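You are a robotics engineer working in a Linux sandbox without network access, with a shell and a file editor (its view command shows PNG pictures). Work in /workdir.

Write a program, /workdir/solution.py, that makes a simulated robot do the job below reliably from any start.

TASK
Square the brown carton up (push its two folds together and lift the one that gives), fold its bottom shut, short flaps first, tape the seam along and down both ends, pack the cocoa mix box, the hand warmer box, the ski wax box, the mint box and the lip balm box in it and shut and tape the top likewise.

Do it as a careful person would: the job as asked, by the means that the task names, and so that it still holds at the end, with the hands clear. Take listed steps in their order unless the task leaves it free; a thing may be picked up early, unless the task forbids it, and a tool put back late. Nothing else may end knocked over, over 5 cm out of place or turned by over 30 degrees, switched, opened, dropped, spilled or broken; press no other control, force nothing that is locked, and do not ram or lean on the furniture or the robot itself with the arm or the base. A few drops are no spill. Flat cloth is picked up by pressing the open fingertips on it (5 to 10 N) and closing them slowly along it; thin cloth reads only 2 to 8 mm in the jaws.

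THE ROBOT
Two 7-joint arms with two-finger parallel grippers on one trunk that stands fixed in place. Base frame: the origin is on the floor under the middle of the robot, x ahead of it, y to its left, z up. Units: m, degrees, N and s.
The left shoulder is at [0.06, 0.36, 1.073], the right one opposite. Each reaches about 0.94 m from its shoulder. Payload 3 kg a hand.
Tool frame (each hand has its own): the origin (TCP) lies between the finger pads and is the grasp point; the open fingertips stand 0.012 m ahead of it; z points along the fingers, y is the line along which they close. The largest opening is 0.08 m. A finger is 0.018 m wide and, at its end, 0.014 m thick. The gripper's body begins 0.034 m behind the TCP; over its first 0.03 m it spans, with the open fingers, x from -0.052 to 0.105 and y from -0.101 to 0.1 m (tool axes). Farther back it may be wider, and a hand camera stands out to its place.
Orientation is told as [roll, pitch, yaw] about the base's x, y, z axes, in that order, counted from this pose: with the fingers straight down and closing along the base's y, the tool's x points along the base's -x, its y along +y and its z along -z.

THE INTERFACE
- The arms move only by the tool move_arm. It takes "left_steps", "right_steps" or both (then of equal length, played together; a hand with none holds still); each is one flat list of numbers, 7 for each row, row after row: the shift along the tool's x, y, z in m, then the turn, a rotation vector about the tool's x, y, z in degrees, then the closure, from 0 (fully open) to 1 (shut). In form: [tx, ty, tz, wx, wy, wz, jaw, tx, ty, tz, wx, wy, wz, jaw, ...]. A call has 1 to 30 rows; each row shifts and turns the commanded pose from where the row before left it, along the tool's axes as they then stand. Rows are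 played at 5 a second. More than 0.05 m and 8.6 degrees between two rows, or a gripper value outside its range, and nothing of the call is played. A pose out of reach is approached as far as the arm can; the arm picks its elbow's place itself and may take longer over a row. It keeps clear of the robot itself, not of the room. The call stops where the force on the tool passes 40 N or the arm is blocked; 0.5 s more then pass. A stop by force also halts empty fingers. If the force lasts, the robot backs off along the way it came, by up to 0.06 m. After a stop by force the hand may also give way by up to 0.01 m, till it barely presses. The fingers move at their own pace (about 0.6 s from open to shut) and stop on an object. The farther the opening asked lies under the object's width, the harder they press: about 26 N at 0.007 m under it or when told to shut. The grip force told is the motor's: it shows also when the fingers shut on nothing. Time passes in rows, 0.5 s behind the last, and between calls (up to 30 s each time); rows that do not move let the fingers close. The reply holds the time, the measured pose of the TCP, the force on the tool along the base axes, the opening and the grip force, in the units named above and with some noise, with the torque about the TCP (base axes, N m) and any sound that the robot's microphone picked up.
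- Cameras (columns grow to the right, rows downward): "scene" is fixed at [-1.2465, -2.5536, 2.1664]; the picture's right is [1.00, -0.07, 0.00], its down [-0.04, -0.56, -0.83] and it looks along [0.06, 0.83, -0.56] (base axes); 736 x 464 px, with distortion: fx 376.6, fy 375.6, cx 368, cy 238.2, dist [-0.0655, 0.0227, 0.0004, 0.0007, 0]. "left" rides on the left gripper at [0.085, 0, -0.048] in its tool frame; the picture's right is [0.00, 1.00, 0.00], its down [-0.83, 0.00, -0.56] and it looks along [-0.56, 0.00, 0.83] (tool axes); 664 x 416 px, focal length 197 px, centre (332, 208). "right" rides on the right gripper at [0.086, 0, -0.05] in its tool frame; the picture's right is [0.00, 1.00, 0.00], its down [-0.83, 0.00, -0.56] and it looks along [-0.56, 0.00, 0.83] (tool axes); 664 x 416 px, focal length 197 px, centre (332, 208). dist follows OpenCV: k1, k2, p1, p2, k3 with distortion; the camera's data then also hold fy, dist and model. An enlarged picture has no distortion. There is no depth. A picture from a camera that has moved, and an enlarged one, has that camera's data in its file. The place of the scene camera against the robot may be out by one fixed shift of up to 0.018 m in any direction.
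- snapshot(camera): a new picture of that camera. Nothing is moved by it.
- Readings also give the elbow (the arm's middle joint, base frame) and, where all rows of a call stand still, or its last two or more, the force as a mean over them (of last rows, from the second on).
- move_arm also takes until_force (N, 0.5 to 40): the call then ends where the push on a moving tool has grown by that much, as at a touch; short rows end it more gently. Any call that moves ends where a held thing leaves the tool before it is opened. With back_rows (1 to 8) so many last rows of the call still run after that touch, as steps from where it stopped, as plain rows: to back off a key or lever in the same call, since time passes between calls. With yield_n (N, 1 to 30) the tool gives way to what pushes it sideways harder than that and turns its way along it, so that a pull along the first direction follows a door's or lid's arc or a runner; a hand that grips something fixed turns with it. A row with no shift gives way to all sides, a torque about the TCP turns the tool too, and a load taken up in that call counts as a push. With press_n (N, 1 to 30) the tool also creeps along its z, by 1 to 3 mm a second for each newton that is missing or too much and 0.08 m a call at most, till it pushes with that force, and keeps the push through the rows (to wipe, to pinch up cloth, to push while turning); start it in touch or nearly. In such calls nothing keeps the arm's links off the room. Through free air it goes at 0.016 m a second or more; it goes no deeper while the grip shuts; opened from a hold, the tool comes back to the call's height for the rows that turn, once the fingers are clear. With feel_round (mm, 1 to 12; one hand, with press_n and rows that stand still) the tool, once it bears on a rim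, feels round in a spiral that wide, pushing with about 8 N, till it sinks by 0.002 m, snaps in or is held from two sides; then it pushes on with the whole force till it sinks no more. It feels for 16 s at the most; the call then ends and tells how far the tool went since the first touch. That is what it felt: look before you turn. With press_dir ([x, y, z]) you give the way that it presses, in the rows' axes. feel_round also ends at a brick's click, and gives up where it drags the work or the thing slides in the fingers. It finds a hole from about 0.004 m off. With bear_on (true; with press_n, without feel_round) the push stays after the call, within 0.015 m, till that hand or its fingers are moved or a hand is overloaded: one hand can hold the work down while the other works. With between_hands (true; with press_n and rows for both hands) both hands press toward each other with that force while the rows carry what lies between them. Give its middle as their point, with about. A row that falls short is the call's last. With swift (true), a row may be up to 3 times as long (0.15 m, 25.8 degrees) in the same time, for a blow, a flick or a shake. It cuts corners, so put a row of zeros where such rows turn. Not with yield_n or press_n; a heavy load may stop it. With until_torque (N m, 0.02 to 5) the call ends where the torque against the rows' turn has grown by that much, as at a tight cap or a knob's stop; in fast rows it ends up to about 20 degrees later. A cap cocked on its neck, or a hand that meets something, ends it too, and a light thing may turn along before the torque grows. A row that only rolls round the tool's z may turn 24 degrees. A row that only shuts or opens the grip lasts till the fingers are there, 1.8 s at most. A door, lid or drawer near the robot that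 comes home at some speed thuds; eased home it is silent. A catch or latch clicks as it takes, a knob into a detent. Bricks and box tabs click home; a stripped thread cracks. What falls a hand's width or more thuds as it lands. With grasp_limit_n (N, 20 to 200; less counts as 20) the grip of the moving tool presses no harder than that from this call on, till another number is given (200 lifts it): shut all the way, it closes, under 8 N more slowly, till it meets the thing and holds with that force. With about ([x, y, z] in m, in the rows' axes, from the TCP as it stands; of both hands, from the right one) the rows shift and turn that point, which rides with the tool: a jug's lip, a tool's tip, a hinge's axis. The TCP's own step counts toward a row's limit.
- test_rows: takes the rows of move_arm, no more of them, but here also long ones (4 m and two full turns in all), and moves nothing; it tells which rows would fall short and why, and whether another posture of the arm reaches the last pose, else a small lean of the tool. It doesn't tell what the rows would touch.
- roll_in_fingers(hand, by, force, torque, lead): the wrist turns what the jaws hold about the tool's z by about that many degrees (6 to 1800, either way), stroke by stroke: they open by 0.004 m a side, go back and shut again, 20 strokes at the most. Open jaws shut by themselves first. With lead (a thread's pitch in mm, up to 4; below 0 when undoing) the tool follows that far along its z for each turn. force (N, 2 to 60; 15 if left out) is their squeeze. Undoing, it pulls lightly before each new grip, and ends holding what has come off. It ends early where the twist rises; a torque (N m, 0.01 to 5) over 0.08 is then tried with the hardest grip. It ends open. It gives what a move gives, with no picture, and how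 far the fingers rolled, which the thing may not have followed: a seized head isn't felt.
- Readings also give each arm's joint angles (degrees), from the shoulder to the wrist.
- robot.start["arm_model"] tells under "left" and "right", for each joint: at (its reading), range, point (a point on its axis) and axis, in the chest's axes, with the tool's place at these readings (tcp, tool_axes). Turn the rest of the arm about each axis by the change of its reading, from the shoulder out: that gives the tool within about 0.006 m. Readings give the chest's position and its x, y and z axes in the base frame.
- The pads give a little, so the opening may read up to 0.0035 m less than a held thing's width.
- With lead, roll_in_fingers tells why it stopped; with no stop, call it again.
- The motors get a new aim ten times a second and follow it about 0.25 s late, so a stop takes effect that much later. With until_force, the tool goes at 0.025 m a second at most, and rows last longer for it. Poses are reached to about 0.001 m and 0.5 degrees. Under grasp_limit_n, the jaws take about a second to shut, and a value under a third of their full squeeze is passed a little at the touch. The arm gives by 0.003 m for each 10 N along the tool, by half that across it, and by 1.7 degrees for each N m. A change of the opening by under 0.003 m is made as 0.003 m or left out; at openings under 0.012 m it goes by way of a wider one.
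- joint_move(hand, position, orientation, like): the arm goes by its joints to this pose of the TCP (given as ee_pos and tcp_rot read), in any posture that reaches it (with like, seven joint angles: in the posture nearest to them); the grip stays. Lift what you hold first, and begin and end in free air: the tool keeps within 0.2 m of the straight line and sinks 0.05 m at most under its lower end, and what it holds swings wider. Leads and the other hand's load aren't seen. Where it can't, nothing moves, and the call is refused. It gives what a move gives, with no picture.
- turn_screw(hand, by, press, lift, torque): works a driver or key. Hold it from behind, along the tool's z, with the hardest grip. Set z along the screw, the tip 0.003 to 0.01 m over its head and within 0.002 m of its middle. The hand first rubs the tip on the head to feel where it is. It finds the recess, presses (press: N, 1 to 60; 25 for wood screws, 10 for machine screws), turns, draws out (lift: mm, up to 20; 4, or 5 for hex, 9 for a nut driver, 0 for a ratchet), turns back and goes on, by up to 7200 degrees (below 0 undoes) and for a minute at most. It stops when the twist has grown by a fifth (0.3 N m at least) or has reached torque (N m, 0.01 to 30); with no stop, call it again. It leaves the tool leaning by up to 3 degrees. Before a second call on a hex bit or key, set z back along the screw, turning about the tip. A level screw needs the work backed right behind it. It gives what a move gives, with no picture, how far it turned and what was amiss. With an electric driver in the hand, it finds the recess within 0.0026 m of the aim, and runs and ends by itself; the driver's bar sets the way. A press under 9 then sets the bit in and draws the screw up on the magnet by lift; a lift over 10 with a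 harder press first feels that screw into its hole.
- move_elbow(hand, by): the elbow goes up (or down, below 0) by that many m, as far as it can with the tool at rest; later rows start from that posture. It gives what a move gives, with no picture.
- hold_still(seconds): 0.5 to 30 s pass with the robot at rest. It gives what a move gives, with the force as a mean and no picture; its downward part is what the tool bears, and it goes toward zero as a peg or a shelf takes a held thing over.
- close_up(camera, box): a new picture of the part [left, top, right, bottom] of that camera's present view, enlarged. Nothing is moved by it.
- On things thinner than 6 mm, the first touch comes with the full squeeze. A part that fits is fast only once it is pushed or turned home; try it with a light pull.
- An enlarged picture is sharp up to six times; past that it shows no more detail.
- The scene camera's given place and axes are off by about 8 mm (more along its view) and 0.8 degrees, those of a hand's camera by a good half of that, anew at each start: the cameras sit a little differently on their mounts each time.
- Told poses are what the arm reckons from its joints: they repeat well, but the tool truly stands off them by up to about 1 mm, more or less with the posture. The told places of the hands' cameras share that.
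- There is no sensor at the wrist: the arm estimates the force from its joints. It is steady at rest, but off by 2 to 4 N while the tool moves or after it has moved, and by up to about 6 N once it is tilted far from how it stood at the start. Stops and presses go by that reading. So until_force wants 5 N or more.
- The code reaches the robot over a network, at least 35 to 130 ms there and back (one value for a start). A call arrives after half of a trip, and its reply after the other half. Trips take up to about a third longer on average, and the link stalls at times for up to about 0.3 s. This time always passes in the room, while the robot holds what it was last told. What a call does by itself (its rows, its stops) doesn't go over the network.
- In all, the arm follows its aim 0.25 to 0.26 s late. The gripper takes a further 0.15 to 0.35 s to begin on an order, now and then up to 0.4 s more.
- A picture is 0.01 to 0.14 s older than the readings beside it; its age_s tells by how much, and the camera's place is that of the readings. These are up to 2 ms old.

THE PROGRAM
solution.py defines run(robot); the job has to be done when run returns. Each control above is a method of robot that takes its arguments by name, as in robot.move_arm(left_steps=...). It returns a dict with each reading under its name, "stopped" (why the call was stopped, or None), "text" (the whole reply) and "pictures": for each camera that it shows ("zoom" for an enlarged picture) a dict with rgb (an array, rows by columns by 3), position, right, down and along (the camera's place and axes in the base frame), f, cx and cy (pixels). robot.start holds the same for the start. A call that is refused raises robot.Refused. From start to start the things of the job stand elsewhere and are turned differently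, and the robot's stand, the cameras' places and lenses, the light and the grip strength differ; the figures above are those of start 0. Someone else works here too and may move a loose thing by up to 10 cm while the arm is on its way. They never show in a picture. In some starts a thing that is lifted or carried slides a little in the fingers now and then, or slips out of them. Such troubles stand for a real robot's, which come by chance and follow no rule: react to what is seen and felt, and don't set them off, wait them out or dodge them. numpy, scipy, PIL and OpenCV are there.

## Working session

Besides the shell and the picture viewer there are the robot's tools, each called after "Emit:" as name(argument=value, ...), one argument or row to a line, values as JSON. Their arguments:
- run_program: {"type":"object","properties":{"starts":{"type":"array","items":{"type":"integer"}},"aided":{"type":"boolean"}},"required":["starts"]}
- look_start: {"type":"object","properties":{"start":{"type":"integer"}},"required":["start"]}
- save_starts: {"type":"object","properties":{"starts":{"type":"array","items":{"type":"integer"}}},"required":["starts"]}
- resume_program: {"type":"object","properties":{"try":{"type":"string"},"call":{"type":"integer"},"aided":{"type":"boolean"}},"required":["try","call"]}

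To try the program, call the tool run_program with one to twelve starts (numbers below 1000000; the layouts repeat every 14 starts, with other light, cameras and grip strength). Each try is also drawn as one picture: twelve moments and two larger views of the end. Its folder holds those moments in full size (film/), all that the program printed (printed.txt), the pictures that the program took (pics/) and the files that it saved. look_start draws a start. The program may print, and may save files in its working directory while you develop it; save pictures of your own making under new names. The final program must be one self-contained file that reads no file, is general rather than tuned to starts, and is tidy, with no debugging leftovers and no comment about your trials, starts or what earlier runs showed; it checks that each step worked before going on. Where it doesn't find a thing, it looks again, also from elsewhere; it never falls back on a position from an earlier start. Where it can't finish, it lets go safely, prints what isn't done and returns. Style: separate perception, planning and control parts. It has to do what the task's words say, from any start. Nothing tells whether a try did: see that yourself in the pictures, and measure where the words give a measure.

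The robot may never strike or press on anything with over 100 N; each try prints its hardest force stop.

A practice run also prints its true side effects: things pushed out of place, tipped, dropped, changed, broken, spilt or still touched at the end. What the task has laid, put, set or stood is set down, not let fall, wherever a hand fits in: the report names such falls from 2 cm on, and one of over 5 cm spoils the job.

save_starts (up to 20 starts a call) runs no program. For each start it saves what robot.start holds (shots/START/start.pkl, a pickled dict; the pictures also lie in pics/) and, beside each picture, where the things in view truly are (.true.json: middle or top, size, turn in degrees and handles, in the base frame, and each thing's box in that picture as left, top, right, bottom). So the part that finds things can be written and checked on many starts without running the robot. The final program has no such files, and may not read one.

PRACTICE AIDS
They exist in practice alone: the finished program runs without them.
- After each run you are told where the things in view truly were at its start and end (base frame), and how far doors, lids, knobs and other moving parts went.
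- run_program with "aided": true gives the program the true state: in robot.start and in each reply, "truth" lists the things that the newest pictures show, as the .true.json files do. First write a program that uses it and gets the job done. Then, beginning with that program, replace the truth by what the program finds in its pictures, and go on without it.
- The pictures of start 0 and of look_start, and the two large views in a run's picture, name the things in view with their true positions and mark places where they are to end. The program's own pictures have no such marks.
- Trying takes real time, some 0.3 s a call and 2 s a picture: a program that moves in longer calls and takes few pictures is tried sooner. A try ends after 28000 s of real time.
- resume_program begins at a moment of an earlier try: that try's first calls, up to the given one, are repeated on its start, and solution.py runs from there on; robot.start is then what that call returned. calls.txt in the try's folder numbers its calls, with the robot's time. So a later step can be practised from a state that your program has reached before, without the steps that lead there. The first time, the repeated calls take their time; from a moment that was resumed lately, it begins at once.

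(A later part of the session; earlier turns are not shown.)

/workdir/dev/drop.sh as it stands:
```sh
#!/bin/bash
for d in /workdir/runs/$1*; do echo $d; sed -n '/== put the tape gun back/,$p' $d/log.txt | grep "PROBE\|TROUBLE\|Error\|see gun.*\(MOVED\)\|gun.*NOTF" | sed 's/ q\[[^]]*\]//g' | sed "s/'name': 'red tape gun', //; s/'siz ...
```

```bash
cd /workdir; ls; cp -r src bak/src_17; dev/drop.sh 092 | head -200
```

```text
&1
__pycache__
bak
dev
pics
runs
shots
solution.py
src
start0
v
/workdir/runs/092_start3008
drop out 7 14
lies [0.744, -0.345, 0.782], yaw: -22.0, tilt: 9, 
 [209, 210]: [859,-443,771] yaw-22.4 tilt9 ag0.87 MOVED 0.113 19 OFF[2,2,-11]-0 fl0 6s 
TROUBLE a hand meets something on its way down
TROUBLE recover the lip balm box is not seen in the hand
 [280, 281]: [695,-221,769] yaw89.0 tilt0 ag0.94 MOVED 0.265 111  
result True
drop return 12 14
lies [0.798, -0.468, 0.769], yaw: 1.0, tilt: 0, 
result True
drop in 12 14
lies None
 [378, 379]: None 6s NOTFOUND 
 [381, 382]: [1034,-3,776] yaw112.8 tilt2 ag0.66 MOVED 0.544 119 5s 
TROUBLE the  cannot be handled where it lies
 [388, 389]: None 5s NOTFOUND 
TROUBLE the  cannot be handled where it lies
TROUBLE the  cannot be handled where it lies
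TROUBLE the  cannot be handled where it lies
TROUBLE the  cannot be handled where it lies
result False None
/workdir/runs/092_start3009
drop out 7 15
lies [0.761, -0.408, 0.769], yaw: -15.0, tilt: 0, 
 [205, 206]: [886,-491,769] yaw-14.6 tilt0 ag0.86 MOVED 0.136 16 5s 
TROUBLE stopped in row 3 (right hand): the force on the tool passed its limit at 40 N (the readings 
result True
drop return 10 15
lies [0.762, -0.466, 0.769], yaw: -16.0, tilt: 0, 
 [266, 267]: [884,-553,769] yaw-16.2 tilt0 ag0.87 MOVED 0.120 18 5s 
result True
drop in 3 14
stop stopped in row 4 (left hand): the force on the tool passed its limit at 40 N (the readings are 
lies None
 [312, 313]: [755,-345,777] yaw-147.6 tilt4 ag0.78 MOVED 0.331 176 6s 
 [371, 372]: [835,-563,769] yaw8.4 tilt0 ag0.94 MOVED 0.265 176  
result True
drop back 4 12
lies [0.574, -0.109, 1.018], yaw: 174.0, tilt: 91, 
 [442, 443]: None 5s NOTFOUND 
 [445, 446]: None 5s NOTFOUND 
TROUBLE recover the  is not seen
TROUBLE the  is not seen
TROUBLE recover the  is not seen
TROUBLE recover the  is not seen
TROUBLE recover the  is not seen
TROUBLE recover the  is not seen
result False None
/workdir/runs/092_start3010
drop out 2 15
lies [0.753, -0.521, 0.769], yaw: 9.0, tilt: 0, 
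result True
drop return 2 15
lies [0.8, -0.188, 0.767], yaw: -130.0, tilt: 176, 
 [306, 307]: [745,-326,776] yaw-131.0 tilt4 ag0.77 MOVED 0.272 176 5s 
 [320, 321]: None 6s NOTFOUND 
 [341, 342]: [843,-575,768] yaw9.5 tilt0 ag0.95 MOVED 0.249 176  
result True
drop back 1 12
lies None
 [399, 400]: None 5s NOTFOUND 
TROUBLE recover the  is not seen
TROUBLE the  is not seen
TROUBLE recover the  is not seen
TROUBLE recover the  is not seen
TROUBLE recover the  is not seen
TROUBLE recover the  is not seen
result False None
/workdir/runs/092_start3011
drop out 10 15
stop stopped in row 12 (left hand): the force on the tool passed its limit at 40 N (the readings are
lies None
 [227, 228]: [910,-97,777] yaw8.5 tilt4 ag0.96 MOVED 0.487 180  
 [258, 259]: [839,-611,769] yaw0.3 tilt0 ag0.98 MOVED 0.438 180 OFF[3,4,0]0 fl0  
result True
drop return 13 16
lies [0.796, -0.492, 0.769], yaw: 46.0, tilt: 0, 
 [314, 315]: [930,-425,769] yaw45.7 tilt0 ag0.96 MOVED 0.156 40  
result True
drop in 0 14
lies None
 [359, 360]: [825,-422,777] yaw-128.5 tilt4 ag0.79 MOVED 0.203 176 5s 
 [436, 437]: [833,-424,769] yaw-9.6 tilt0 ag0.89 MOVED 0.188 177 OFF[3,3,0]0 fl0  
result True
drop back 5 12
lies [0.602, -0.127, 1.038], yaw: 163.0, tilt: 92, 
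 [496, 497]: None 5s NOTFOUND 
 [499, 500]: None 6s NOTFOUND 
TROUBLE recover the  is not seen
TROUBLE the  is not seen
TROUBLE recover the  is not seen
TROUBLE recover the  is not seen
TROUBLE recover the  is not seen
TROUBLE recover the  is not seen
result False None
/workdir/runs/092_start3012
drop out 7 21
lies None
result True
drop return 8 21
lies [0.826, -0.308, 0.786], yaw: -68.0, tilt: 90, 
 [280, 281]: [876,-447,753] yaw-68.9 tilt90 ag0.97 MOVED 0.140 100 OFF[44,11,-33]-1 fl0 4s 
TROUBLE the  cannot be handled where it lies
result False [0.826, -0.308, 0.786], yaw: -68.0, tilt: 90, 
/workdir/runs/092_start3013
drop out 9 13
stop stopped in row 11 (left hand): the force on the tool passed its limit at 40 N (the readings are
lies None
 [268, 269]: [790,-233,886] yaw120.3 tilt90 ag0.96 MOVED 0.261 124 OFF[-30,-48,97]0 fl0 3s 
TROUBLE a hand meets something on its way down
TROUBLE a hand meets something on its way down
TROUBLE a hand meets something on its way down
result False [0.86, -0.372, 0.789], yaw: 117.0, tilt: 90, 
```

```bash
cd /workdir; grep -n -E "TROUBLE|Trying|Not done|way down" runs/092_start3013/printed.txt | head -20; grep -n -A22 "def descend" src/5_control.py; grep -n "descend(" src/*.py; ls runs/092_start3013 | head -20
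```

```text
1:Trying to make room for the carton: a hand meets something on its way down.
2:Trying to return: a hand meets something on its way down.
3:Trying to return: a hand meets something on its way down.
4:Trying to return: a hand meets something on its way down.
5:Trying to return: a hand meets something on its way down.
6:Trying to return: a hand meets something on its way down.
87:    def descend(self, paths):
88-        """Goes down gently, in case something has come to lie in the way."""
89-        self.move(paths, 0.005, until_force=12)
90-        if any(self.pose(hand).p[2] > path[-1].p[2] + 0.008 for hand, path in paths.items()):
91-            raise Trouble("a hand meets something on its way down")
92-
93-    def grip(self, hand, gap, **options):
94-        try:
95-            self.move({hand: [self.aim[hand].with_gap(gap)]}, **options)
96-        except Trouble:  # a jolt halts the jaws, and eases the hand off
97-            self.move({hand: [self.aim[hand].with_gap(gap) + 0.001 * Z]})
98-
99-    def press(self, hand, direction, force, most, sound, step=0.002):
100-        """Feels forward, from at least two steps off, until the hand pushes with a force, a
101-        sound is heard, the jaws give or it has gone as far as it may. Gives how far it went."""
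102-        start, pushes, heard, gap = self.aim[hand], [], len(self.heard), self.pose(hand).gap
103-        for gone in np.arange(step, most + step / 2, step):
104-            self.move({hand: [start + gone * direction] * 4})  # still rows give a mean force
105-            pushes.append(-self.force(hand) @ direction)
106-            if (pushes[-1] - np.mean(pushes[:2]) > force or sound in self.heard[heard:]
107-                    or self.pose(hand).gap > gap + 0.0006):
108-                break
109-        return gone
src/5_control.py:87:    def descend(self, paths):
src/6_job.py:292:        self.arms.descend({hand: way[:1]})
src/6_job.py:312:        self.arms.descend({hand: [grasp]})
src/6_job.py:336:        self.arms.descend({hand: [release.with_gap(0.0) + 0.001 * Z]})
src/6_job.py:360:            arms.descend(self.approach_carton(lambda carton: part(squaring(carton)[0][0], 0, 2)))
calls.txt
dev.pkl
film
film.png
log.txt
pics
printed.txt
s002.png
s003.png
s005.png
s006.png
s008.png
s009.png
s011.png
s012.png
s019.png
s026.png
s033.png
s038.png
s040.png
```

```bash
cd /workdir; cat src/6_job.py
```

```text
# ======================================================================================
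# The job
# ======================================================================================

TRIES = 5


class Job:
    """The steps of the work. Each looks first, acts, and checks what came of it."""

    def __init__(self, robot):
        self.arms = Arms(robot)
        self.eyes = Eyes(robot, self.arms)
        self.scene = None
        self.surveyed = False
        self.held = None  # a hand, and the thing that it holds with its pose in the tool frame
        self.held_gap = None
        self.gun_home = None  # where the tape gun was taken from, until it is back
        self.strip_laid = False  # by the sound of it, until the tape has been looked at

    def steps(self):
        def shutting(end):
            return [(f"fold the short {end} flaps", self.fold_short),
                    (f"fold the long {end} flaps", self.fold_long),
                    (f"tape the {end}", self.tape),
                    (f"put the tape gun back from the {end}", self.return_gun)]

        return [("find the things", self.survey),
                ("make room for the carton", self.make_room),
                ("square the carton up", self.square),
                ("stand the carton bottom up", lambda: self.turn_over("standing")),
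                ("spread the long bottom flaps", self.spread),
                *shutting("bottom"),
                ("tip the carton on its end", lambda: self.turn_over("lying")),
                ("stand the carton upright", lambda: self.turn_over("standing")),
                ("make room for packing", self.make_room),
                ("spread the long top flaps", self.spread),
                *[(f"pack the {name}", lambda name=name: self.pack(name)) for name in GOODS],
                *shutting("top")]

    # ---- Getting about ----

    def travel(self, goals, step=0.036):
        for hand in goals:
            self.arms.resync(hand)
        load = self.held[1] if self.held and self.held[0] in goals else None
        twists = {hand: self.arms.twist(hand) for hand in goals}
        self.arms.move(transit(self.scene, self.arms.aim, twists, goals, load), step, 8)

    def park(self, *hands):
        goals = {hand: parked(hand, self.scene.table) for hand in hands}
        if any(self.arms.aim[hand].apart(goal)[0] > 0.01 for hand, goal in goals.items()):
            self.travel(goals)

    def unwind(self):
        holding = self.held[0] if self.held else None
        for hand in SIDE:
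            if hand != holding and self.arms.is_wound_up(hand):
                self.park(hand)
                self.arms.unwind(hand)

    def approach(self, plan, update):
        """Brings hands to the start of a plan, and looks from there. Plans anew for as long
        as that shows the work to lie elsewhere. Gives the rest of the paths."""
        def starts_near(aims):
            return all(np.less(aims[hand].apart(path[0]), (0.015, 8)).all()
                       for hand, path in paths.items())

        paths, viewpoints = plan(), []
        for _ in range(5):
            self.travel({hand: path[0] for hand, path in paths.items()})
            if any(map(starts_near, viewpoints)):  # plans that are as good as each other take turns
                return part(paths, 1)
            viewpoints.append(dict(self.arms.aim))
            update(self.eyes.look(*paths))
            paths = plan()
            if starts_near(self.arms.aim):
                self.arms.move(part(paths, 0, 1))
                return part(paths, 1)
        raise Trouble("the work does not stay where it is seen")

    def approach_carton(self, plan):
        """The plan is for the carton as seen last. If it is not there, it is looked for."""
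        is_sure = False

        def paths():
            paths = plan(self.scene.carton)
            self.park(*(hand for hand in SIDE if hand not in paths))
            return paths

        def update(views):
            nonlocal is_sure
            if self.held:
                self.see_held(views)
            if not (is_sure or is_there(self.past_held(views), self.scene)):
                before = self.scene.carton
                is_sure = is_same_place(self.see_carton(), before)

        return self.approach(paths, update)

    # ---- Holding ----

    def take_hold(self, hand, thing, width, force):
        """Shuts the jaws on a thing, checks their gap, and lifts it."""
        self.held, self.held_gap = (hand, thing), width
        self.arms.grip(hand, 0.0, grasp_limit_n=force)
        if not self.is_holding():
            self.let_go(min(width + 2 * PICK_PLAY, FULL_GAP), 0.06)
            raise Trouble(f"the {thing.name} is not in the fingers")
        self.arms.move({hand: [self.arms.aim[hand] + 0.05 * Z]}, 0.012)

    def is_holding(self):
        self.arms.wait(0.5)
        return -0.006 < self.arms.pose(self.held[0]).gap - self.held_gap < 0.009

    def let_go(self, gap, rise):
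        hand = self.held[0]
        self.arms.grip(hand, gap)
        self.held = None
        self.arms.move({hand: [self.arms.aim[hand] + rise * Z]}, 0.015)

    # ---- Looking ----

    def survey(self):
        """Finds the things, the table's height and the true places of the hands' cameras."""
        arms = self.arms
        height = max(SHOULDER[2], *(arms.pose(hand).p[2] for hand in SIDE))
        arms.move({hand: [arms.aim[hand] + (height - arms.aim[hand].p[2]) * Z,
                          Pose((0.6, WORK_PLACE[1] + 0.24 * side, SHOULDER[2]), tool(), FULL_GAP)]
                   for hand, side in SIDE.items()}, 0.036, 8)
        self.scene, self.eyes.mounts = Scene(USUAL_TABLE), {hand: Pose() for hand in SIDE}
        views = self.eyes.look(*SIDE)
        carton = self.search("carton", lambda views: find_flat_carton(views, USUAL_TABLE), views)
        self.scene = Scene(carton.pose.p[2], carton)
        for yaw in (-25, 50, 120):
            above = {hand: Pose((0, 0.16 * side, 0.26), tool(-side * yaw, 10), FULL_GAP)
                     for hand, side in SIDE.items()}
            self.travel({hand: carton.pose @ pose for hand, pose in above.items()})
            views += self.eyes.look(*SIDE)
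        self.scene, self.eyes.mounts = calibrated(views, self.scene)
        self.see_gun(views)
        for name in GOODS:
            self.see_box(name, views)
        self.scene, self.eyes.mounts = calibrated(views, self.scene, self.feel_table())
        with suppress(Trouble):  # the job can be done without it
            self.scene.leaflet = self.search(
                Leaflet.name, lambda views: find_leaflet(views, self.scene.table), views)
        self.surveyed = True

    def feel_table(self):
        """The table's height, by a light touch at a free spot near the carton."""
        scene = self.scene
        spots = [Pose((x, y, scene.table + TIP), tool(), 0.0)
                 for x in np.arange(0.58, 0.8, 0.04) for y in np.arange(-0.44, 0.37, 0.04)]
        blocks = scene.blocks()
        spot = max(spots, key=lambda pose: clearance(hand_points(pose), blocks))
        hand = hand_for(spot.p)
        self.travel({hand: spot + 0.05 * Z})
        self.arms.move({hand: [spot + 0.015 * Z]})
        if not self.arms.move({hand: [spot + -0.02 * Z]}, 0.0012, until_force=6):
            raise Trouble("the table is not felt where it is seen")
        table = self.arms.pose(hand).p[2] - TIP - 0.0005
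        self.arms.move({hand: [spot + 0.05 * Z]}, 0.02)
        return table

    def search(self, name, find, views=()):
        """What a finder makes of these views, or else of views from ever other places."""
        found = find(views) if views else None
        views = []
        for goals in lookouts(self.scene):
            if found:
                break
            if self.held:
                goals[self.held[0]] = goals[self.held[0]].with_gap(None)
            self.travel(goals)
            views += self.past_held(self.eyes.look(*SIDE))
            found = find(views)
        if not found:
            raise Trouble(f"the {name} is not seen")
        return found

    def expect(self, carton):
        """What the carton is about to become. Until it is seen again, it may also be as it was."""
        self.scene.instead.append(self.scene.carton)
        self.scene.carton = carton

    def see_carton(self, bends=()):
        scene = self.scene
        scene.carton = self.search("carton", lambda views: find_carton(views, scene, bends))
        scene.instead = []
        return scene.carton

    def see_box(self, name, views):
        scene = self.scene
        scene.loose[name] = self.search(name, lambda views: find_box(views, name, scene), views)
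        inside = Box(name, scene.carton.pose.inverse() @ scene.loose[name].pose)
        if scene.carton.is_open() and is_inside(inside):
            scene.packed[name] = inside
            del scene.loose[name]

    def see_gun(self, views):
        self.scene.gun = self.search("tape gun", lambda views: find_gun(views, self.scene), views)

    def see_all(self, bends=()):
        self.see_carton(bends)
        self.park(*SIDE)
        views = self.eyes.look(*SIDE)
        self.see_gun(views)
        for name in list(self.scene.loose):
            with suppress(Trouble):  # it may lie under the gun, and is looked for again in its turn
                self.see_box(name, views)

    def past_held(self, views):
        """New views, knowing that a held thing hides part of them."""
        if self.held is None:
            return views
        hand, thing = self.held
        blocks = [block.placed(self.arms.pose(hand)) for block in thing.blocks()]
        return [view.behind(blocks) for view in views]

    def see_held(self, views):
        """Measures how the held thing sits in the fingers."""
        hand, thing = self.held
        pose = self.arms.pose(hand)
        seen = find_held(views, replace(thing, pose=pose @ thing.pose), pose)
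        if seen is None:
            raise Trouble(f"the {thing.name} is not seen in the hand")
        self.held = hand, replace(seen, pose=pose.inverse() @ seen.pose)

    # ---- Boxes on the table ----

    def make_room(self):
        """Moves the boxes that are in the way, or could not be grasped later, to better places."""
        scene = self.scene
        for _ in range(12):
            room, home = needed_room(scene), self.gun_home and Gun(self.gun_home)
            futures = {name: packing_scene(scene, name, home or scene.gun) for name in GOODS}

            def is_clear(box, margin=0.012):
                return clearance(room, box.blocks()) > margin

            def is_good(box, margin=0.012):
                return (is_clear(box, margin)
                        and not (home and clearance(skin(box), home.blocks()) < margin - 0.01)
                        and grasp_to_pack(futures[box.name], box, usual_grips()[box.name], margin))

            boxes = sorted(scene.loose.values(), key=lambda box: -box.pose.p[0])
            in_the_way = [box.name for box in boxes if not is_clear(box, 0.005)]
            awkward = [box.name for box in boxes if not is_good(box, 0.005)]
            if not (any(self.shift(name, is_good) for name in awkward)
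                    or any(self.shift(name, is_clear) for name in in_the_way)):
                break
        if in_the_way:
            raise Trouble(f"the {in_the_way[0]} is in the way")

    def shift(self, name, is_good):
        """Brings a box one move nearer to lying flat at a good place, if there is a way."""
        scene, box = self.scene, self.scene.loose[name]
        if toppling(scene, box):
            hand, way = self.approach_box(name, lambda box: toppling(scene, box))
            self.push_over(hand, way)
            self.see_box(name, self.eyes.look(hand))
        elif grasp_to_move(scene, box, is_good):
            self.take_box(name, lambda box: grasp_to_move(scene, box, is_good))
            self.lay_box_down(is_good)
        elif drawing_out(scene, box, is_good):
            hand, way = self.approach_box(name, lambda box: drawing_out(scene, box, is_good))
            self.drag(hand, *way, force=8)
            scene.loose[name] = Box(name, scene.loose[name].pose + (way[1].p - way[0].p))
            self.see_box(name, self.eyes.look(hand))
        else:
            return False
        return True

    def approach_box(self, name, plan):
        """Brings the nearer hand over the first pose of the plan for a box. Gives both."""
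        plans = []

        def paths():
            box = self.scene.loose[name]
            plans.append((hand_for(box.pose.p), plan(box)))
            hand, result = plans[-1]
            if result is None:
                raise Trouble(f"the {name} cannot be handled where it lies")
            self.park(*(other for other in SIDE if other != hand))
            return {hand: [result[0] + 0.07 * Z]}

        self.approach(paths, lambda views: self.see_box(name, views))
        return plans[-1]

    def push_over(self, hand, way):
        self.arms.descend({hand: way[:1]})
        self.arms.move({hand: way[1:]}, 0.005)
        self.arms.move({hand: [way[-1] + 0.1 * Z]}, 0.02)

    def drag(self, hand, start, end, force):
        arms = self.arms
        if not arms.move({hand: [start + 0.008 * Z]}, 0.01, until_force=8):
            arms.move({hand: [start + -0.003 * Z]}, 0.0012, until_force=6)
        down = dict(press_n=force, press_dir=(-Z @ start.R).tolist())
        arms.move({hand: [arms.aim[hand]] * 6}, **down)
        is_borne = arms.aim[hand].p[2] > start.p[2] - 0.01
        if is_borne:
            arms.move({hand: [arms.aim[hand]] * 4 + [arms.aim[hand] @ start.inverse() @ end]},
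                      0.007, 2, **down)
        arms.move({hand: [arms.aim[hand] + 0.09 * Z]}, 0.015)
        if not is_borne:
            raise Trouble("nothing is felt under the fingers")

    def take_box(self, name, plan):
        hand, (grasp, held) = self.approach_box(name, plan)
        self.arms.descend({hand: [grasp]})
        self.scene.loose[name] = Box(name, grasp @ held.pose)
        self.take_hold(hand, held, np.abs(held.pose.R[1]) @ held.size, force=20)
        aside = from_under_flaps(self.scene.carton, self.scene.loose[name])
        if aside.any():
            self.arms.move({hand: [self.arms.aim[hand] + aside]})

    def lay_box_down(self, is_good):
        hand, box = self.held
        old = self.scene.loose[box.name].pose

        def plan():
            release = (laying_down(self.scene, hand, self.held[1], old, is_good)
                       or laying_down(self.scene, hand, self.held[1], old, anywhere))
            if release is None:
                raise Trouble(f"there is no room for the {box.name}")
            return release

        self.travel({hand: plan().with_gap(0.0) + 0.04 * Z})
        self.see_held(self.eyes.look(hand))
        release = plan()
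        if np.greater(release.apart(self.arms.aim[hand]), (0.05, 25)).any():
            self.travel({hand: release.with_gap(0.0) + 0.04 * Z})
< truncated lines 335-357 >
        if self.scene.carton.stance == "flat":
            self.bring_in_reach()
            arms.descend(self.approach_carton(lambda carton: part(squaring(carton)[0][0], 0, 2)))
            (together, over, back, leave), squared = squaring(self.scene.carton)
            self.expect(replace(self.scene.carton, skew=70))
            self.expect(squared)
            arms.move(part(together, 2), 0.002)
            arms.move(over, 0.012, 8)
            arms.wait(10)  # card keeps more of a fold that is held for a while
            arms.move(back, 0.012, 8)
            arms.move(leave, 0.012)
        if self.see_carton().stance != "lying" or abs(self.scene.carton.skew) > 25:
            raise Trouble("the carton has not stayed square")

    def carry(self, plan):
        self.make_room()
        self.approach_carton(lambda carton: plan(carton)[0][0][0])
        stages, result = plan(self.scene.carton)
        self.expect(result)
        for paths, step in stages[1:]:
            self.arms.move(paths, step)
        self.see_carton()

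    def turn_over(self, stance):
        if self.scene.carton.stance != stance:
            self.carry(turning_over)
        if self.scene.carton.stance != stance:
            raise Trouble("the carton has not turned over")

    def centre(self):
        """Only at the work place are both ends of the carton within reach. It cannot be
        gripped under a spread flap."""
        for _ in range(2):
            carton = self.scene.carton
            off = carton.pose.apart(work_pose(self.scene.table))
            if np.greater(off, (0.011, 2.5)).any() and carton.flaps[LONG_FLAPS].min() > -45:
                self.carry(centring)

    def spread(self):
        self.centre()
        paths = self.approach_carton(spreading)
        self.expect(self.scene.carton.bent(LONG_FLAPS, SPREAD))
        self.arms.move(part(paths, 0, -1))
        self.arms.wait(10)
        self.arms.move(part(paths, -1), 0.02)
        if not self.see_carton(LONG_FLAPS).is_spread():
            raise Trouble("the long flaps have not stayed spread")

    def fold_short(self):
        paths = self.approach_carton(folding_short)
        self.expect(self.scene.carton.bent(SHORT_FLAPS, 60))
        self.arms.move(part(paths, 0, 1), 0.012)
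        self.arms.move(part(paths, 1, -1), 0.006)
        self.arms.wait(12)
        self.arms.move(part(paths, -1), 0.02)
        if self.see_carton(SHORT_FLAPS).flaps[SHORT_FLAPS].min() < 50:
            raise Trouble("the short flaps have not stayed folded")

    def fold_long(self):
        """The short flaps are held down until the first long flap lies on them."""
        arms = self.arms
        hold = self.approach_carton(holding_short)
        arms.move(part(hold, 0, 1))
        carton, folds = self.scene.carton, {}
        for hand, number in zip(SIDE, LONG_FLAPS):
            folds.update(folding_long(carton, hand))
            self.travel({hand: folds[hand][0]})
            arms.move({hand: folds[hand][1:-1]})
            self.expect(self.scene.carton.bent([number, *SHORT_FLAPS], (42, 87, 87)))
            if hand == "left":
                arms.move(part(hold, 1), 0.02)
        arms.wait(10)
        arms.move(part(folds, -1), 0.015)
        if self.see_carton(LONG_FLAPS).flaps[LONG_FLAPS].min() < 28:
            raise Trouble("the long flaps have not stayed folded")

    # ---- Taping ----

    def tape(self):
        if not self.strip_laid:
            self.lay_strip()
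        scene, carton = self.scene, self.scene.carton
        for aside in (0, 0.12):
            self.travel({"left": carton_viewpoints(carton)["left"] + -aside * Y})
            views = self.eyes.look("left")
            scene.carton = find_carton(views, replace(scene, instead=[])) or carton
            if is_taped(views[0], scene.carton):
                scene.instead, self.strip_laid = [], False
                return
        self.strip_laid = False
        raise Trouble("the tape is not seen on the seam")

    def lay_strip(self):
        """The left hand holds the flaps shut while the right one draws the gun over them.
        Tape rips as it is laid, and snaps where it ends."""
        arms, scene = self.arms, self.scene
        self.ready_gun()
        self.centre()
        arms.move(self.approach_carton(holding_seam), 0.006)
        self.expect(scene.carton.bent(LONG_FLAPS + SHORT_FLAPS, 90))
        self.travel({"right": carton_viewpoints(scene.carton)["right"] + -0.06 * Y})
        carton = scene.carton = find_carton(self.eyes.look(*SIDE), scene) or scene.carton
        self.take_gun()
        arms.move(part(holding_seam(carton), -1), 0.004)
        self.travel({"right": self.gun_hand(GUN_READY)})
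        far, seam, near = [arms.sounds_of(stroke)
                           for stroke in (self.tape_far_wall, self.tape_seam, self.tape_near_wall)]
        self.strip_laid = (all("rip" in sounds for sounds in (far, seam, near))
                           and "snap" not in far[-1:] + seam + near[:1])
        self.guide(from_near_wall(), 0.025)
        arms.move(part(holding_beside_seam(carton), 5), 0.015)
        if not self.strip_laid:
            raise Trouble("the tape was not heard to go on in one piece")

    def gun_hand(self, key):
        return gun_at(self.scene.carton, *key) @ self.held[1].pose.inverse()

    def guide(self, keys, step):
        self.arms.move({"right": [self.gun_hand(key) for key in keys]}, step, 6)

    def press_roller(self, direction, force, most, sound="rip"):
        """Feels forward until the tape is heard. Gives how far it went."""
        return self.arms.press("right", self.scene.carton.pose.R @ direction, force, most, sound)

    def tape_far_wall(self):
        keys = to_far_wall()
        self.guide(keys[:1], 0.03)
        self.see_held(self.eyes.look("left"))  # the handle blinds the right hand's camera
        self.guide(keys, 0.012)
        along = keys[-1][0] - self.press_roller(-X, 5.5, 0.026) - 0.002
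        for dab in (0, 0.005, 0.006):
            self.guide(up_far_wall(along, dab), 0.013)
            if self.arms.heard.count("rip") > 1:
                return
            self.guide([(along + 0.008, height, FAR_SLOPE) for height in (-0.01, -TAPE_DOWN)], 0.01)
        self.guide(keys[::-1], 0.012)
        raise Trouble("the tape does not go on the far wall")

    def tape_seam(self):
        """Halfway along, the left hand gets out of the gun's way."""
        beside, keys = holding_beside_seam(self.scene.carton), over_far_edge()
        self.guide(keys, 0.005)
        far_half, near_half = along_seam(keys[-1][1] - self.press_roller(-Z, 8, 0.016) - 0.0005)
        self.guide(far_half, 0.006)
        self.arms.move(part(beside, 0, 1), 0.01)
        self.arms.move(part(beside, 1, 4), 0.03, 8)
        self.arms.move(part(beside, 4, 5), 0.005)
        self.guide(near_half, 0.007)

    def tape_near_wall(self):
        along, height, slope = along_seam(0)[1][-1]
        along += self.press_roller(X, 7, 0.016) + 0.0015
        self.guide([(along, height, slope), (along + 0.0015, -TAPE_DOWN, slope)], 0.005)
        self.guide([(along, -TAPE_DOWN, CUTTING_SLOPE)], 0.012)
        if "snap" not in self.arms.heard:
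            self.press_roller(X, 5, 0.02, "snap")

    def ready_gun(self):
        """A gun that has fallen is brought to lie so that it can be taken."""
        scene = self.scene
        for _ in range(7):
            if can_take(scene, scene.gun):
                if self.gun_home:  # boxes may have been shoved into its place
                    self.make_room()
                return
            self.gun_home = self.gun_home or scene.gun.pose
            self.park("left")
            hand = hand_for(scene.gun.bulk().pose.p)
            if toppling(scene, scene.gun):
                self.push_over(hand, self.approach_gun(hand, toppling))
            elif hoisting(scene, scene.gun):
                self.swing_gun_over(*self.approach_gun("right", hoisting))
            else:
                start, end = self.approach_gun(hand, fetching)
                self.drag(hand, start, end, force=14)
                scene.gun = Gun(scene.gun.pose + (end.p - start.p))
            self.see_all()
        raise Trouble("the tape gun does not lie so that it can be taken")

    def approach_gun(self, hand, plan):
        """Brings a hand over the first pose of the plan for the gun, and gives that plan."""
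        def paths():
            poses = plan(self.scene, self.scene.gun)
            if poses is None:
                raise Trouble("the tape gun cannot be handled where it lies")
            return {hand: [poses[0] + 0.08 * Z]}

        self.approach(paths, self.see_gun)
        return plan(self.scene, self.scene.gun)

    def swing_gun_over(self, pinch, hanging):
        arms, scene = self.arms, self.scene
        way = unhoisting(scene, self.gun_home, np.sign(pinch.R[:, 1] @ scene.gun.pose.R[:, 1]))
        arms.move({"right": [pinch]}, 0.01)
        arms.grip("right", 0.0, grasp_limit_n=20)
        try:
            if abs(arms.pose("right").gap - HANDLE.size[1]) > 0.006:
                raise Trouble("the tape gun is not in the fingers")
            arms.move({"right": [hanging]}, 0.015)
            self.travel({"right": way[0]}, step=0.015)
            arms.move({"right": way}, 0.012)
        finally:
            arms.grip("right", pinch.gap)
        arms.move({"right": [arms.aim["right"] + 0.08 * Z]}, 0.015)

    def take_gun(self):
        arms = self.arms
        paths = self.approach(lambda: taking_gun(self.scene.gun), self.see_gun)
        arms.move(part(paths, 0, 2), 0.012)
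        arms.move(part(paths, 2, 3), 0.002)
        arms.move(part(paths, 3), 0.001, until_force=10)
        arms.move({"right": [arms.aim["right"] + 0.0015 * Z]})
        self.gun_home = self.gun_home or self.scene.gun.pose
        sunk = arms.pose("right").p[2] - self.scene.gun.pose.p[2] - GUN_GRIP.p[2]
        self.take_hold("right", Gun((GUN_GRIP + sunk * Z).inverse()), HANDLE.size[1], force=200)

    def return_gun(self):
        if self.gun_home is None:
            return
        arms = self.arms
        if self.held is None:
            self.ready_gun()
            self.take_gun()
        down = self.gun_home @ self.held[1].pose.inverse()
        self.travel({"right": down + 0.05 * Z})
        arms.move({"right": [down + 0.015 * Z]})
        if arms.move({"right": [down]}, 0.002, until_force=8):
            arms.move({"right": [arms.aim["right"] + 0.001 * Z]})
        self.scene.gun = Gun(self.gun_home)
        self.let_go(0.048, 0.08)
        self.see_gun(self.eyes.look("right"))
        if np.greater(self.scene.gun.pose.apart(self.gun_home), (0.025, 12)).any():
            raise Trouble("the tape gun does not lie where it belongs")
        self.gun_home = None

    # ---- Packing ----

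    def pack(self, name):
        if name not in self.scene.packed:
            self.ready_box(name)
        if not self.scene.carton.is_spread():
            self.spread()
        if name not in self.scene.packed:
            self.put_in(name)

    def ready_box(self, name):
        """A box that has fallen or was moved is brought to lie so that it can be packed."""
        scene, grips = self.scene, slot_and_grips(self.scene.packed, name)[1]

        def is_good(box, margin=0.012):
            then = scene if scene.carton.is_spread() else packing_scene(scene, name, scene.gun)
            return grasp_to_pack(then, box, grips, margin)

        for _ in range(7):
            if name in scene.packed or is_good(scene.loose[name], 0.004):
                return
            if not self.shift(name, is_good):
                if not scene.carton.is_spread():
                    break
                self.raise_flaps()
        raise Trouble(f"the {name} cannot be handled where it lies")

    def raise_flaps(self):
        paths = self.approach_carton(raising)
        self.expect(self.scene.carton.bent(LONG_FLAPS, 5))
        self.arms.move(paths)
        self.see_carton(LONG_FLAPS)

    def put_in(self, name):
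        arms, scene = self.arms, self.scene
        slot, grips = slot_and_grips(scene.packed, name)
        self.take_box(name, lambda box: grasp_to_pack(scene, box, grips))
        hand, box = self.held

        def plan(carton):
            release = setting_down(scene.packed, slot, self.held[1])[0]
            if release is None:
                raise Trouble(f"the {name} cannot be lowered into the carton as it is held")
            release = carton.pose @ release.with_gap(0.0)
            return {hand: [release + 0.14 * Z, release + 0.03 * Z, release]}

        paths = self.approach_carton(plan)
        arms.move(part(paths, 0, 1), 0.012)
        arms.move(part(paths, 1), 0.004)
        scene.loose[name] = Box(name, scene.carton.pose @ slot + box.size[2] / 2 * Z)
        self.let_go(box.size[1] + RELEASE_PLAY, 0.13)
        self.see_box(name, self.eyes.look(hand))
        if name not in scene.packed:
            raise Trouble(f"the {name} does not lie well in the carton")

    # ---- After a trouble ----

    def draw_off(self):
        """Takes the hands off the work, and puts down what they hold."""
        arms, scene = self.arms, self.scene
        scene.missed = arms.missed
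        if self.held and not self.is_holding():
            self.held = None
        for hand in ("right", "left"):  # tape that is still on the gun must not lift the carton
            arms.resync(hand)
            for pose, step in zip(rising(hand, arms.aim[hand], scene.table), (0.005, 0.02)):
                with suppress(Trouble):
                    arms.move({hand: [pose]}, step)
            if arms.is_overstretched(hand):
                arms.unwind(hand)
        if self.held and isinstance(self.held[1], Gun):
            self.return_gun()
        elif self.held:
            self.lay_box_down(anywhere)

    def recover(self):
        self.draw_off()
        self.see_all(LONG_FLAPS + SHORT_FLAPS)

    def attempt(self, what, step):
        """Tells if a step was done, in at most a few tries."""
        for tries in range(TRIES):
            try:
                if self.surveyed:
                    if tries:
                        self.recover()
                    self.unwind()
                step()
                return True
            except Trouble as trouble:
                print(f"Trying to {what}: {trouble}.")
        return False

    def give_up(self):
        for _ in range(TRIES if self.scene else 0):
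            with suppress(Trouble):
                self.draw_off()
                self.park(*SIDE)
                return


def run(robot):
    job = Job(robot)
    steps = job.steps()
    for index, (what, step) in enumerate(steps):
        if not job.attempt(what, step):
            job.give_up()
            print("Not done: " + "; ".join(what for what, _ in steps[index:]) + ".")
            return
    job.attempt("take the hands away", lambda: job.park(*SIDE))
```

```bash
cd /workdir; cat src/5_control.py | sed -n 1,135p; grep -n -B14 -A3 "way down" runs/092_start3013/log.txt | head -60 | cut -c1-260
```

```text
# ======================================================================================
# Control
# ======================================================================================

class Arms:
    """Plays paths of hand poses on the robot and keeps its latest readings."""

    MAX_ROWS = 30
    PLAIN_POSTURE = [0, 0, 0, 120, 0, 60, 0]

    def __init__(self, robot):
        self.robot = robot
        self.reading = dict(robot.start)
        self.aim = {hand: self.pose(hand) for hand in SIDE}  # the commanded poses
        self.heard = []  # the latest sounds
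        self.missed = []  # the poses that an arm has failed to reach

    def pose(self, hand):
        return hand_pose(self.reading, hand)

    def twist(self, hand):
        """The hand's twist, counted through whole turns as its last joint has made them."""
        last_joint = self.reading[hand + "_joint angles"][6]
        return nearest(swing_and_twist(self.pose(hand).R)[1], SIDE[hand] * last_joint)

    def force(self, hand):
        return np.array(self.reading[hand + "_force"])

    def resync(self, hand):
        self.aim[hand] = self.pose(hand).with_gap(self.aim[hand].gap)

    def note(self, reply):
        self.reading.update(reply)
        for line in reply["text"].splitlines():
            self.heard += line.partition("heard:")[2].replace(",", " ").split()
        return reply

    def sounds_of(self, action):
        self.heard = []
        action()
        return list(self.heard)

    def wait(self, seconds):
        self.note(self.robot.hold_still(seconds=seconds))

    def is_wound_up(self, hand):
        """Whether the upper arm has drifted far round, which costs it reach and room."""
        return np.abs(self.reading[hand + "_joint angles"])[[0, 2]].max() > 40

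    def is_overstretched(self, hand):
        """Whether the elbow has gone past straight, from where rows cannot bend it again."""
        return self.reading[hand + "_joint angles"][3] < 30

    def unwind(self, hand):
        """Goes back to the plain posture, with the hand about where it is."""
        with suppress(self.robot.Refused):
            self.note(self.robot.joint_move(
                hand=hand, position=self.reading[hand + "_ee_pos"],
                orientation=self.reading[hand + "_tcp_rot"], like=self.PLAIN_POSTURE))
            self.resync(hand)

    def move(self, paths, step=0.008, swing=5.0, **options):
        """Follows paths in rows of at most this step and swing. Tells if a touch ended it,
        where until_force asks for one; any other stop is a Trouble."""
        rows, aims = self._rows(paths, step, swing)
        for first in range(0, len(aims), self.MAX_ROWS):
            last = min(first + self.MAX_ROWS, len(aims))
            steps = {hand + "_steps": np.ravel(rows[hand][first:last]).tolist() for hand in paths}
            try:
                reply = self.note(self.robot.move_arm(**steps, **options))
            except self.robot.Refused as refusal:
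                raise Trouble(f"a move was refused ({refusal})") from refusal
            self.aim.update(aims[last - 1])
            short = [hand for hand in paths if f"{hand} hand out of reach" in reply["text"]]
            missed = [hand for hand in short if self.pose(hand).apart(self.aim[hand])[0] > 0.012]
            self.missed += [self.aim[hand] for hand in missed]
            for hand in SIDE if reply["stopped"] else paths if "press_n" in options else short:
                self.resync(hand)  # a stop eases both hands off
            if reply["stopped"]:
                if "as much as was asked" in reply["stopped"]:
                    return True
                raise Trouble(reply["stopped"])
            if missed:
                raise Trouble(f"the {missed[0]} arm cannot reach a pose")
        return False

    def descend(self, paths):
        """Goes down gently, in case something has come to lie in the way."""
        self.move(paths, 0.005, until_force=12)
        if any(self.pose(hand).p[2] > path[-1].p[2] + 0.008 for hand, path in paths.items()):
            raise Trouble("a hand meets something on its way down")

    def grip(self, hand, gap, **options):
        try:
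            self.move({hand: [self.aim[hand].with_gap(gap)]}, **options)
        except Trouble:  # a jolt halts the jaws, and eases the hand off
            self.move({hand: [self.aim[hand].with_gap(gap) + 0.001 * Z]})

    def press(self, hand, direction, force, most, sound, step=0.002):
        """Feels forward, from at least two steps off, until the hand pushes with a force, a
        sound is heard, the jaws give or it has gone as far as it may. Gives how far it went."""
        start, pushes, heard, gap = self.aim[hand], [], len(self.heard), self.pose(hand).gap
        for gone in np.arange(step, most + step / 2, step):
            self.move({hand: [start + gone * direction] * 4})  # still rows give a mean force
            pushes.append(-self.force(hand) @ direction)
            if (pushes[-1] - np.mean(pushes[:2]) > force or sound in self.heard[heard:]
                    or self.pose(hand).gap > gap + 0.0006):
                break
        return gone

    def _rows(self, paths, step, swing):
        """The rows for move_arm by hand, and the commanded poses after each row."""
        rows, aims = {hand: [] for hand in paths}, []
        now = {hand: self.aim[hand] for hand in paths}
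        for leg in zip(*paths.values()):
            starts, goals = now, dict(zip(paths, leg))
            count = max(np.divide(starts[hand].apart(goal), (step, swing)).max()
                        for hand, goal in goals.items())
            count = max(int(np.ceil(count - 1e-6)), 1)
            for share in np.arange(1, count + 1) / count:
                after = {hand: starts[hand].toward(goal, share) for hand, goal in goals.items()}
                for hand, pose in after.items():
                    change = now[hand].inverse() @ pose
                    rows[hand].append([*change.p, *turn_vector(change.R), 1 - pose.gap / FULL_GAP])
                aims.append(after)
                now = after
        return rows, aims


18-   mounts {'l': '[6,3,5][1,3,-2]', 'r': '[-1,-2,-2][1,0,2]'} table 0.7401 flat[691,-6,740] yaw9.3 skew88.0 [0,0,0,0,0,0,0,0]; tape gun[888,-445,769] yaw1.7 tilt0; cocoa mix box[899,120,758] yaw-3.2 tilt0; hand warmer box[858,255,758] yaw3.4 tilt0; ski wax b
19-== make room for the carton (call 16, t 28.7)
20-  17 t40.9 park>travel r[560,-400,1080]F[1,0,-1]w80.0 q[-18,-8,13,127,2,62,-6]  [679,68,742]-81/0
21-  18 t47.4 approach>travel l[861,121,841]F[-1,-1,0]w74.2 q[2,70,30,51,-38,52,-152]  [679,68,742]-81/0
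22-   see box [19]: cocoa mix box[897,120,758] yaw-3.1 tilt0 ag0.97  
23-  20 t49.0 approach_box>approach l[860,121,841]F[-2,0,0]w74.2 q[2,69,30,52,-39,52,-152] 
24-  21 t52.4 take_box>descend l[860,120,771]F[0,0,1]w74.2 q[5,78,28,44,-39,49,-153] 
25-  22 t54.6 take_hold>grip l[860,121,771]F[0,0,2]w51.2 q[5,78,28,44,-39,49,-153] 
26-  23 t55.8 is_holding>wait  
27-  24 t57.4 take_box>take_hold l[859,121,822]F[-1,1,-1]w51.2 q[3,71,29,50,-38,51,-152] 
28-  25 t60.5 lay_box_down>travel l[779,350,810]F[-1,0,-1]w51.2 q[-25,50,29,96,-42,29,-153] 
29-   see held [26]: cocoa mix box[817,350,797] yaw0.4 tilt1 ag0.97 moved[1,0,1][-1,1,1]  
30-  27 t62.0 shift>lay_box_down l[777,349,810]F[-1,0,0]w51.2 q[-25,49,28,96,-44,28,-152]  [679,68,742]-81/0
31-  28 t63.8 lay_box_down>descend l[778,350,797]F[-1,0,-2]w51.4 q[-24,51,27,96,-44,27,-152]  [679,68,742]-81/0 stopped in row 6 (left hand): the force on the tool changed by as much as was asked; the commanded pose now lies on the row's line, as far along as 
32:TROUBLE make room for the carton a hand meets something on its way down
33-== recover (call 28)
34-  29 t64.9 is_holding>wait   [679,68,742]-81/0
35-  30 t66.3 recover>draw_off l[777,349,817]F[0,0,-3]w51.4 q[-26,49,28,97,-43,28,-153]  [679,68,742]-81/0
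--
270-  263 t579.0 recover>draw_off l[589,-37,1046]F[-1,2,0]w54.9 q[18,11,18,120,-57,19,70]  [676,23,866]168/90 stops so far: 1, the hardest at 40 N
271-  264 t581.4 search>travel l[613,123,1090]F[-1,-1,0]w79.8 q[-3,10,24,104,9,68,10] r[569,-215,1091]F[1,0,-1]w79.8 q[-16,-5,28,121,16,64,12]  [676,23,866]168/90 stops so far: 1, the hardest at 40 N
272-   see carton [265, 266]: standing[659,-51,740] yaw-12.0 skew-1.5 [88,84,85,84,0,0,0,0] ag0.83  
273-  267 t585.1 park>travel l[559,280,1081]F[0,-1,0]w79.8 q[-9,-8,18,126,3,62,7] r[560,-400,1079]F[2,1,-1]w79.8 q[-23,-9,18,127,3,61,-7]  [676,23,866]168/90 stops so far: 1, the hardest at 40 N
274-   see gun [268, 269]: tape gun[790,-233,886] yaw120.3 tilt90 ag0.96 MOVED 0.261 124 OFF[-30,-48,97]0 fl0 3s 
275-   see box [268, 269]: cocoa mix box[817,376,758] yaw-90.8 tilt0 ag0.98  
276-   see box [268, 269]: hand warmer box[858,256,758] yaw2.8 tilt0 ag0.98  
277-   see box [268, 269]: ski wax box[742,315,754] yaw112.5 tilt0 ag0.97  
278-   see box [268, 269]: mint box[663,-502,752] yaw-121.7 tilt0 ag0.96  
279-   see box [268, 269]: lip balm box[591,-277,751] yaw-90.4 tilt0 ag0.97  
280-  270 t592.3 approach>travel r[873,-274,924]F[2,-1,-1]w20.0 q[-10,53,22,69,-11,43,-22]  [676,23,866]168/90 stops so far: 1, the hardest at 40 N
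281-   see gun [271]: tape gun[794,-233,886] yaw119.4 tilt90 ag0.77 OFF[-26,-48,97]-1 fl0  
282-  272 t593.4 approach_gun>approach r[876,-273,924]F[2,-1,0]w20.0 q[-9,53,22,68,-11,44,-21]  [676,23,866]168/90 stops so far: 1, the hardest at 40 N
283-  273 t597.1 push_over>descend r[876,-273,865]F[2,-1,2]w20.0 q[-9,58,21,67,-11,39,-22]  [676,23,866]168/90 stops so far: 1, the hardest at 40 N stopped in row 15 (right hand): the force on the tool changed by as much as was asked; the commanded pose now li
284:TROUBLE a hand meets something on its way down
285-== recover (call 273)
286-  274 t598.5 recover>draw_off r[876,-273,884]F[2,-1,0]w20.0 q[-9,56,20,68,-11,40,-22]  [676,23,866]168/90 stops so far: 1, the hardest at 40 N
287-  275 t600.7 recover>draw_off r[874,-271,1035]F[2,-1,-1]w20.0 q[-9,46,22,63,-9,55,-21]  [676,23,866]168/90 stops so far: 1, the hardest at 40 N
288-  276 t603.8 search>travel l[612,126,1090]F[-1,2,1]w79.8 q[-2,10,23,105,10,68,10] r[568,-212,1089]F[0,-1,0]w80.0 q[-13,-5,25,121,16,64,12]  [676,23,866]168/90 stops so far: 1, the hardest at 40 N
289-   see carton [277, 278]: standing[660,-51,740] yaw-11.7 skew-1.3 [87,84,84,84,0,0,0,0] ag0.83  
290-  279 t607.5 park>travel l[560,280,1080]F[-1,0,0]w79.8 q[-8,-8,16,126,2,62,7] r[560,-400,1080]F[0,0,-1]w80.0 q[-20,-8,15,126,2,62,-6]  [676,23,866]168/90 stops so far: 1, the hardest at 40 N
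291-   see gun [280, 281]: tape gun[790,-233,886] yaw119.9 tilt90 ag0.96 OFF[-29,-48,97]-0 fl0  
292-   see box [280, 281]: cocoa mix box[816,376,758] yaw-91.4 tilt0 ag0.98  
293-   see box [280, 281]: hand warmer box[858,256,758] yaw2.8 tilt0 ag0.98  
294-   see box [280, 281]: ski wax box[742,315,754] yaw112.6 tilt0 ag0.98  
295-   see box [280, 281]: mint box[663,-502,752] yaw-122.5 tilt0 ag0.95  
296-   see box [280, 281]: lip balm box[591,-277,751] yaw-90.3 tilt0 ag0.97  
297-  282 t611.5 approach>travel r[874,-274,924]F[1,-1,0]w20.0 q[-9,52,21,69,-10,43,-22]  [676,23,866]168/90 stops so far: 1, the hardest at 40 N
298-   see gun [283]: tape gun[793,-232,886] yaw119.1 tilt90 ag0.78 OFF[-27,-47,97]-1 fl0  
299-  284 t612.6 approach_gun>approach r[875,-274,925]F[1,-1,-1]w20.0 q[-9,52,20,69,-10,43,-21]  [676,23,866]168/90 stops so far: 1, the hardest at 40 N
300-  285 t616.3 push_over>descend r[876,-273,865]F[2,-1,3]w20.0 q[-8,58,20,67,-10,38,-22]  [676,23,866]168/90 stops so far: 1, the hardest at 40 N stopped in row 15 (right hand): the force on the tool changed by as much as was asked; the commanded pose now li
301:TROUBLE a hand meets something on its way down
302-== recover (call 285)
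303-  286 t617.8 recover>draw_off r[876,-274,884]F[2,-1,-1]w20.0 q[-8,56,19,68,-10,40,-22]  [676,23,866]168/90 stops so far: 1, the hardest at 40 N
304-  287 t620.0 recover>draw_off r[874,-273,1034]F[2,0,0]w20.0 q[-8,46,21,63,-8,54,-21]  [676,23,866]168/90 stops so far: 1, the hardest at 40 N
305-  288 t623.2 search>travel l[613,125,1090]F[-2,1,0]w79.8 q[-1,10,22,104,10,68,10] r[568,-212,1090]F[2,-1,-1]w80.0 q[-12,-5,24,121,16,64,12]  [676,23,866]168/90 stops so far: 1, the hardest at 40 N
306-   see carton [289, 290]: standing[660,-51,740] yaw-11.9 skew-1.6 [87,83,84,84,0,0,0,0] ag0.84  
307-  291 t626.8 park>travel l[560,280,1080]F[-1,-1,0]w79.8 q[-7,-8,15,126,2,62,7] r[560,-400,1080]F[1,0,-1]w80.0 q[-19,-8,14,127,3,62,-6]  [676,23,866]168/90 stops so far: 1, the hardest at 40 N
308-   see gun [292, 293]: tape gun[792,-234,886] yaw119.5 tilt90 ag0.95 OFF[-31,-48,97]1 fl0  
309-   see box [292, 293]: cocoa mix box[815,376,758] yaw-91.7 tilt0 ag0.98  
310-   see box [292, 293]: hand warmer box[858,256,758] yaw2.7 tilt0 ag0.98  
```

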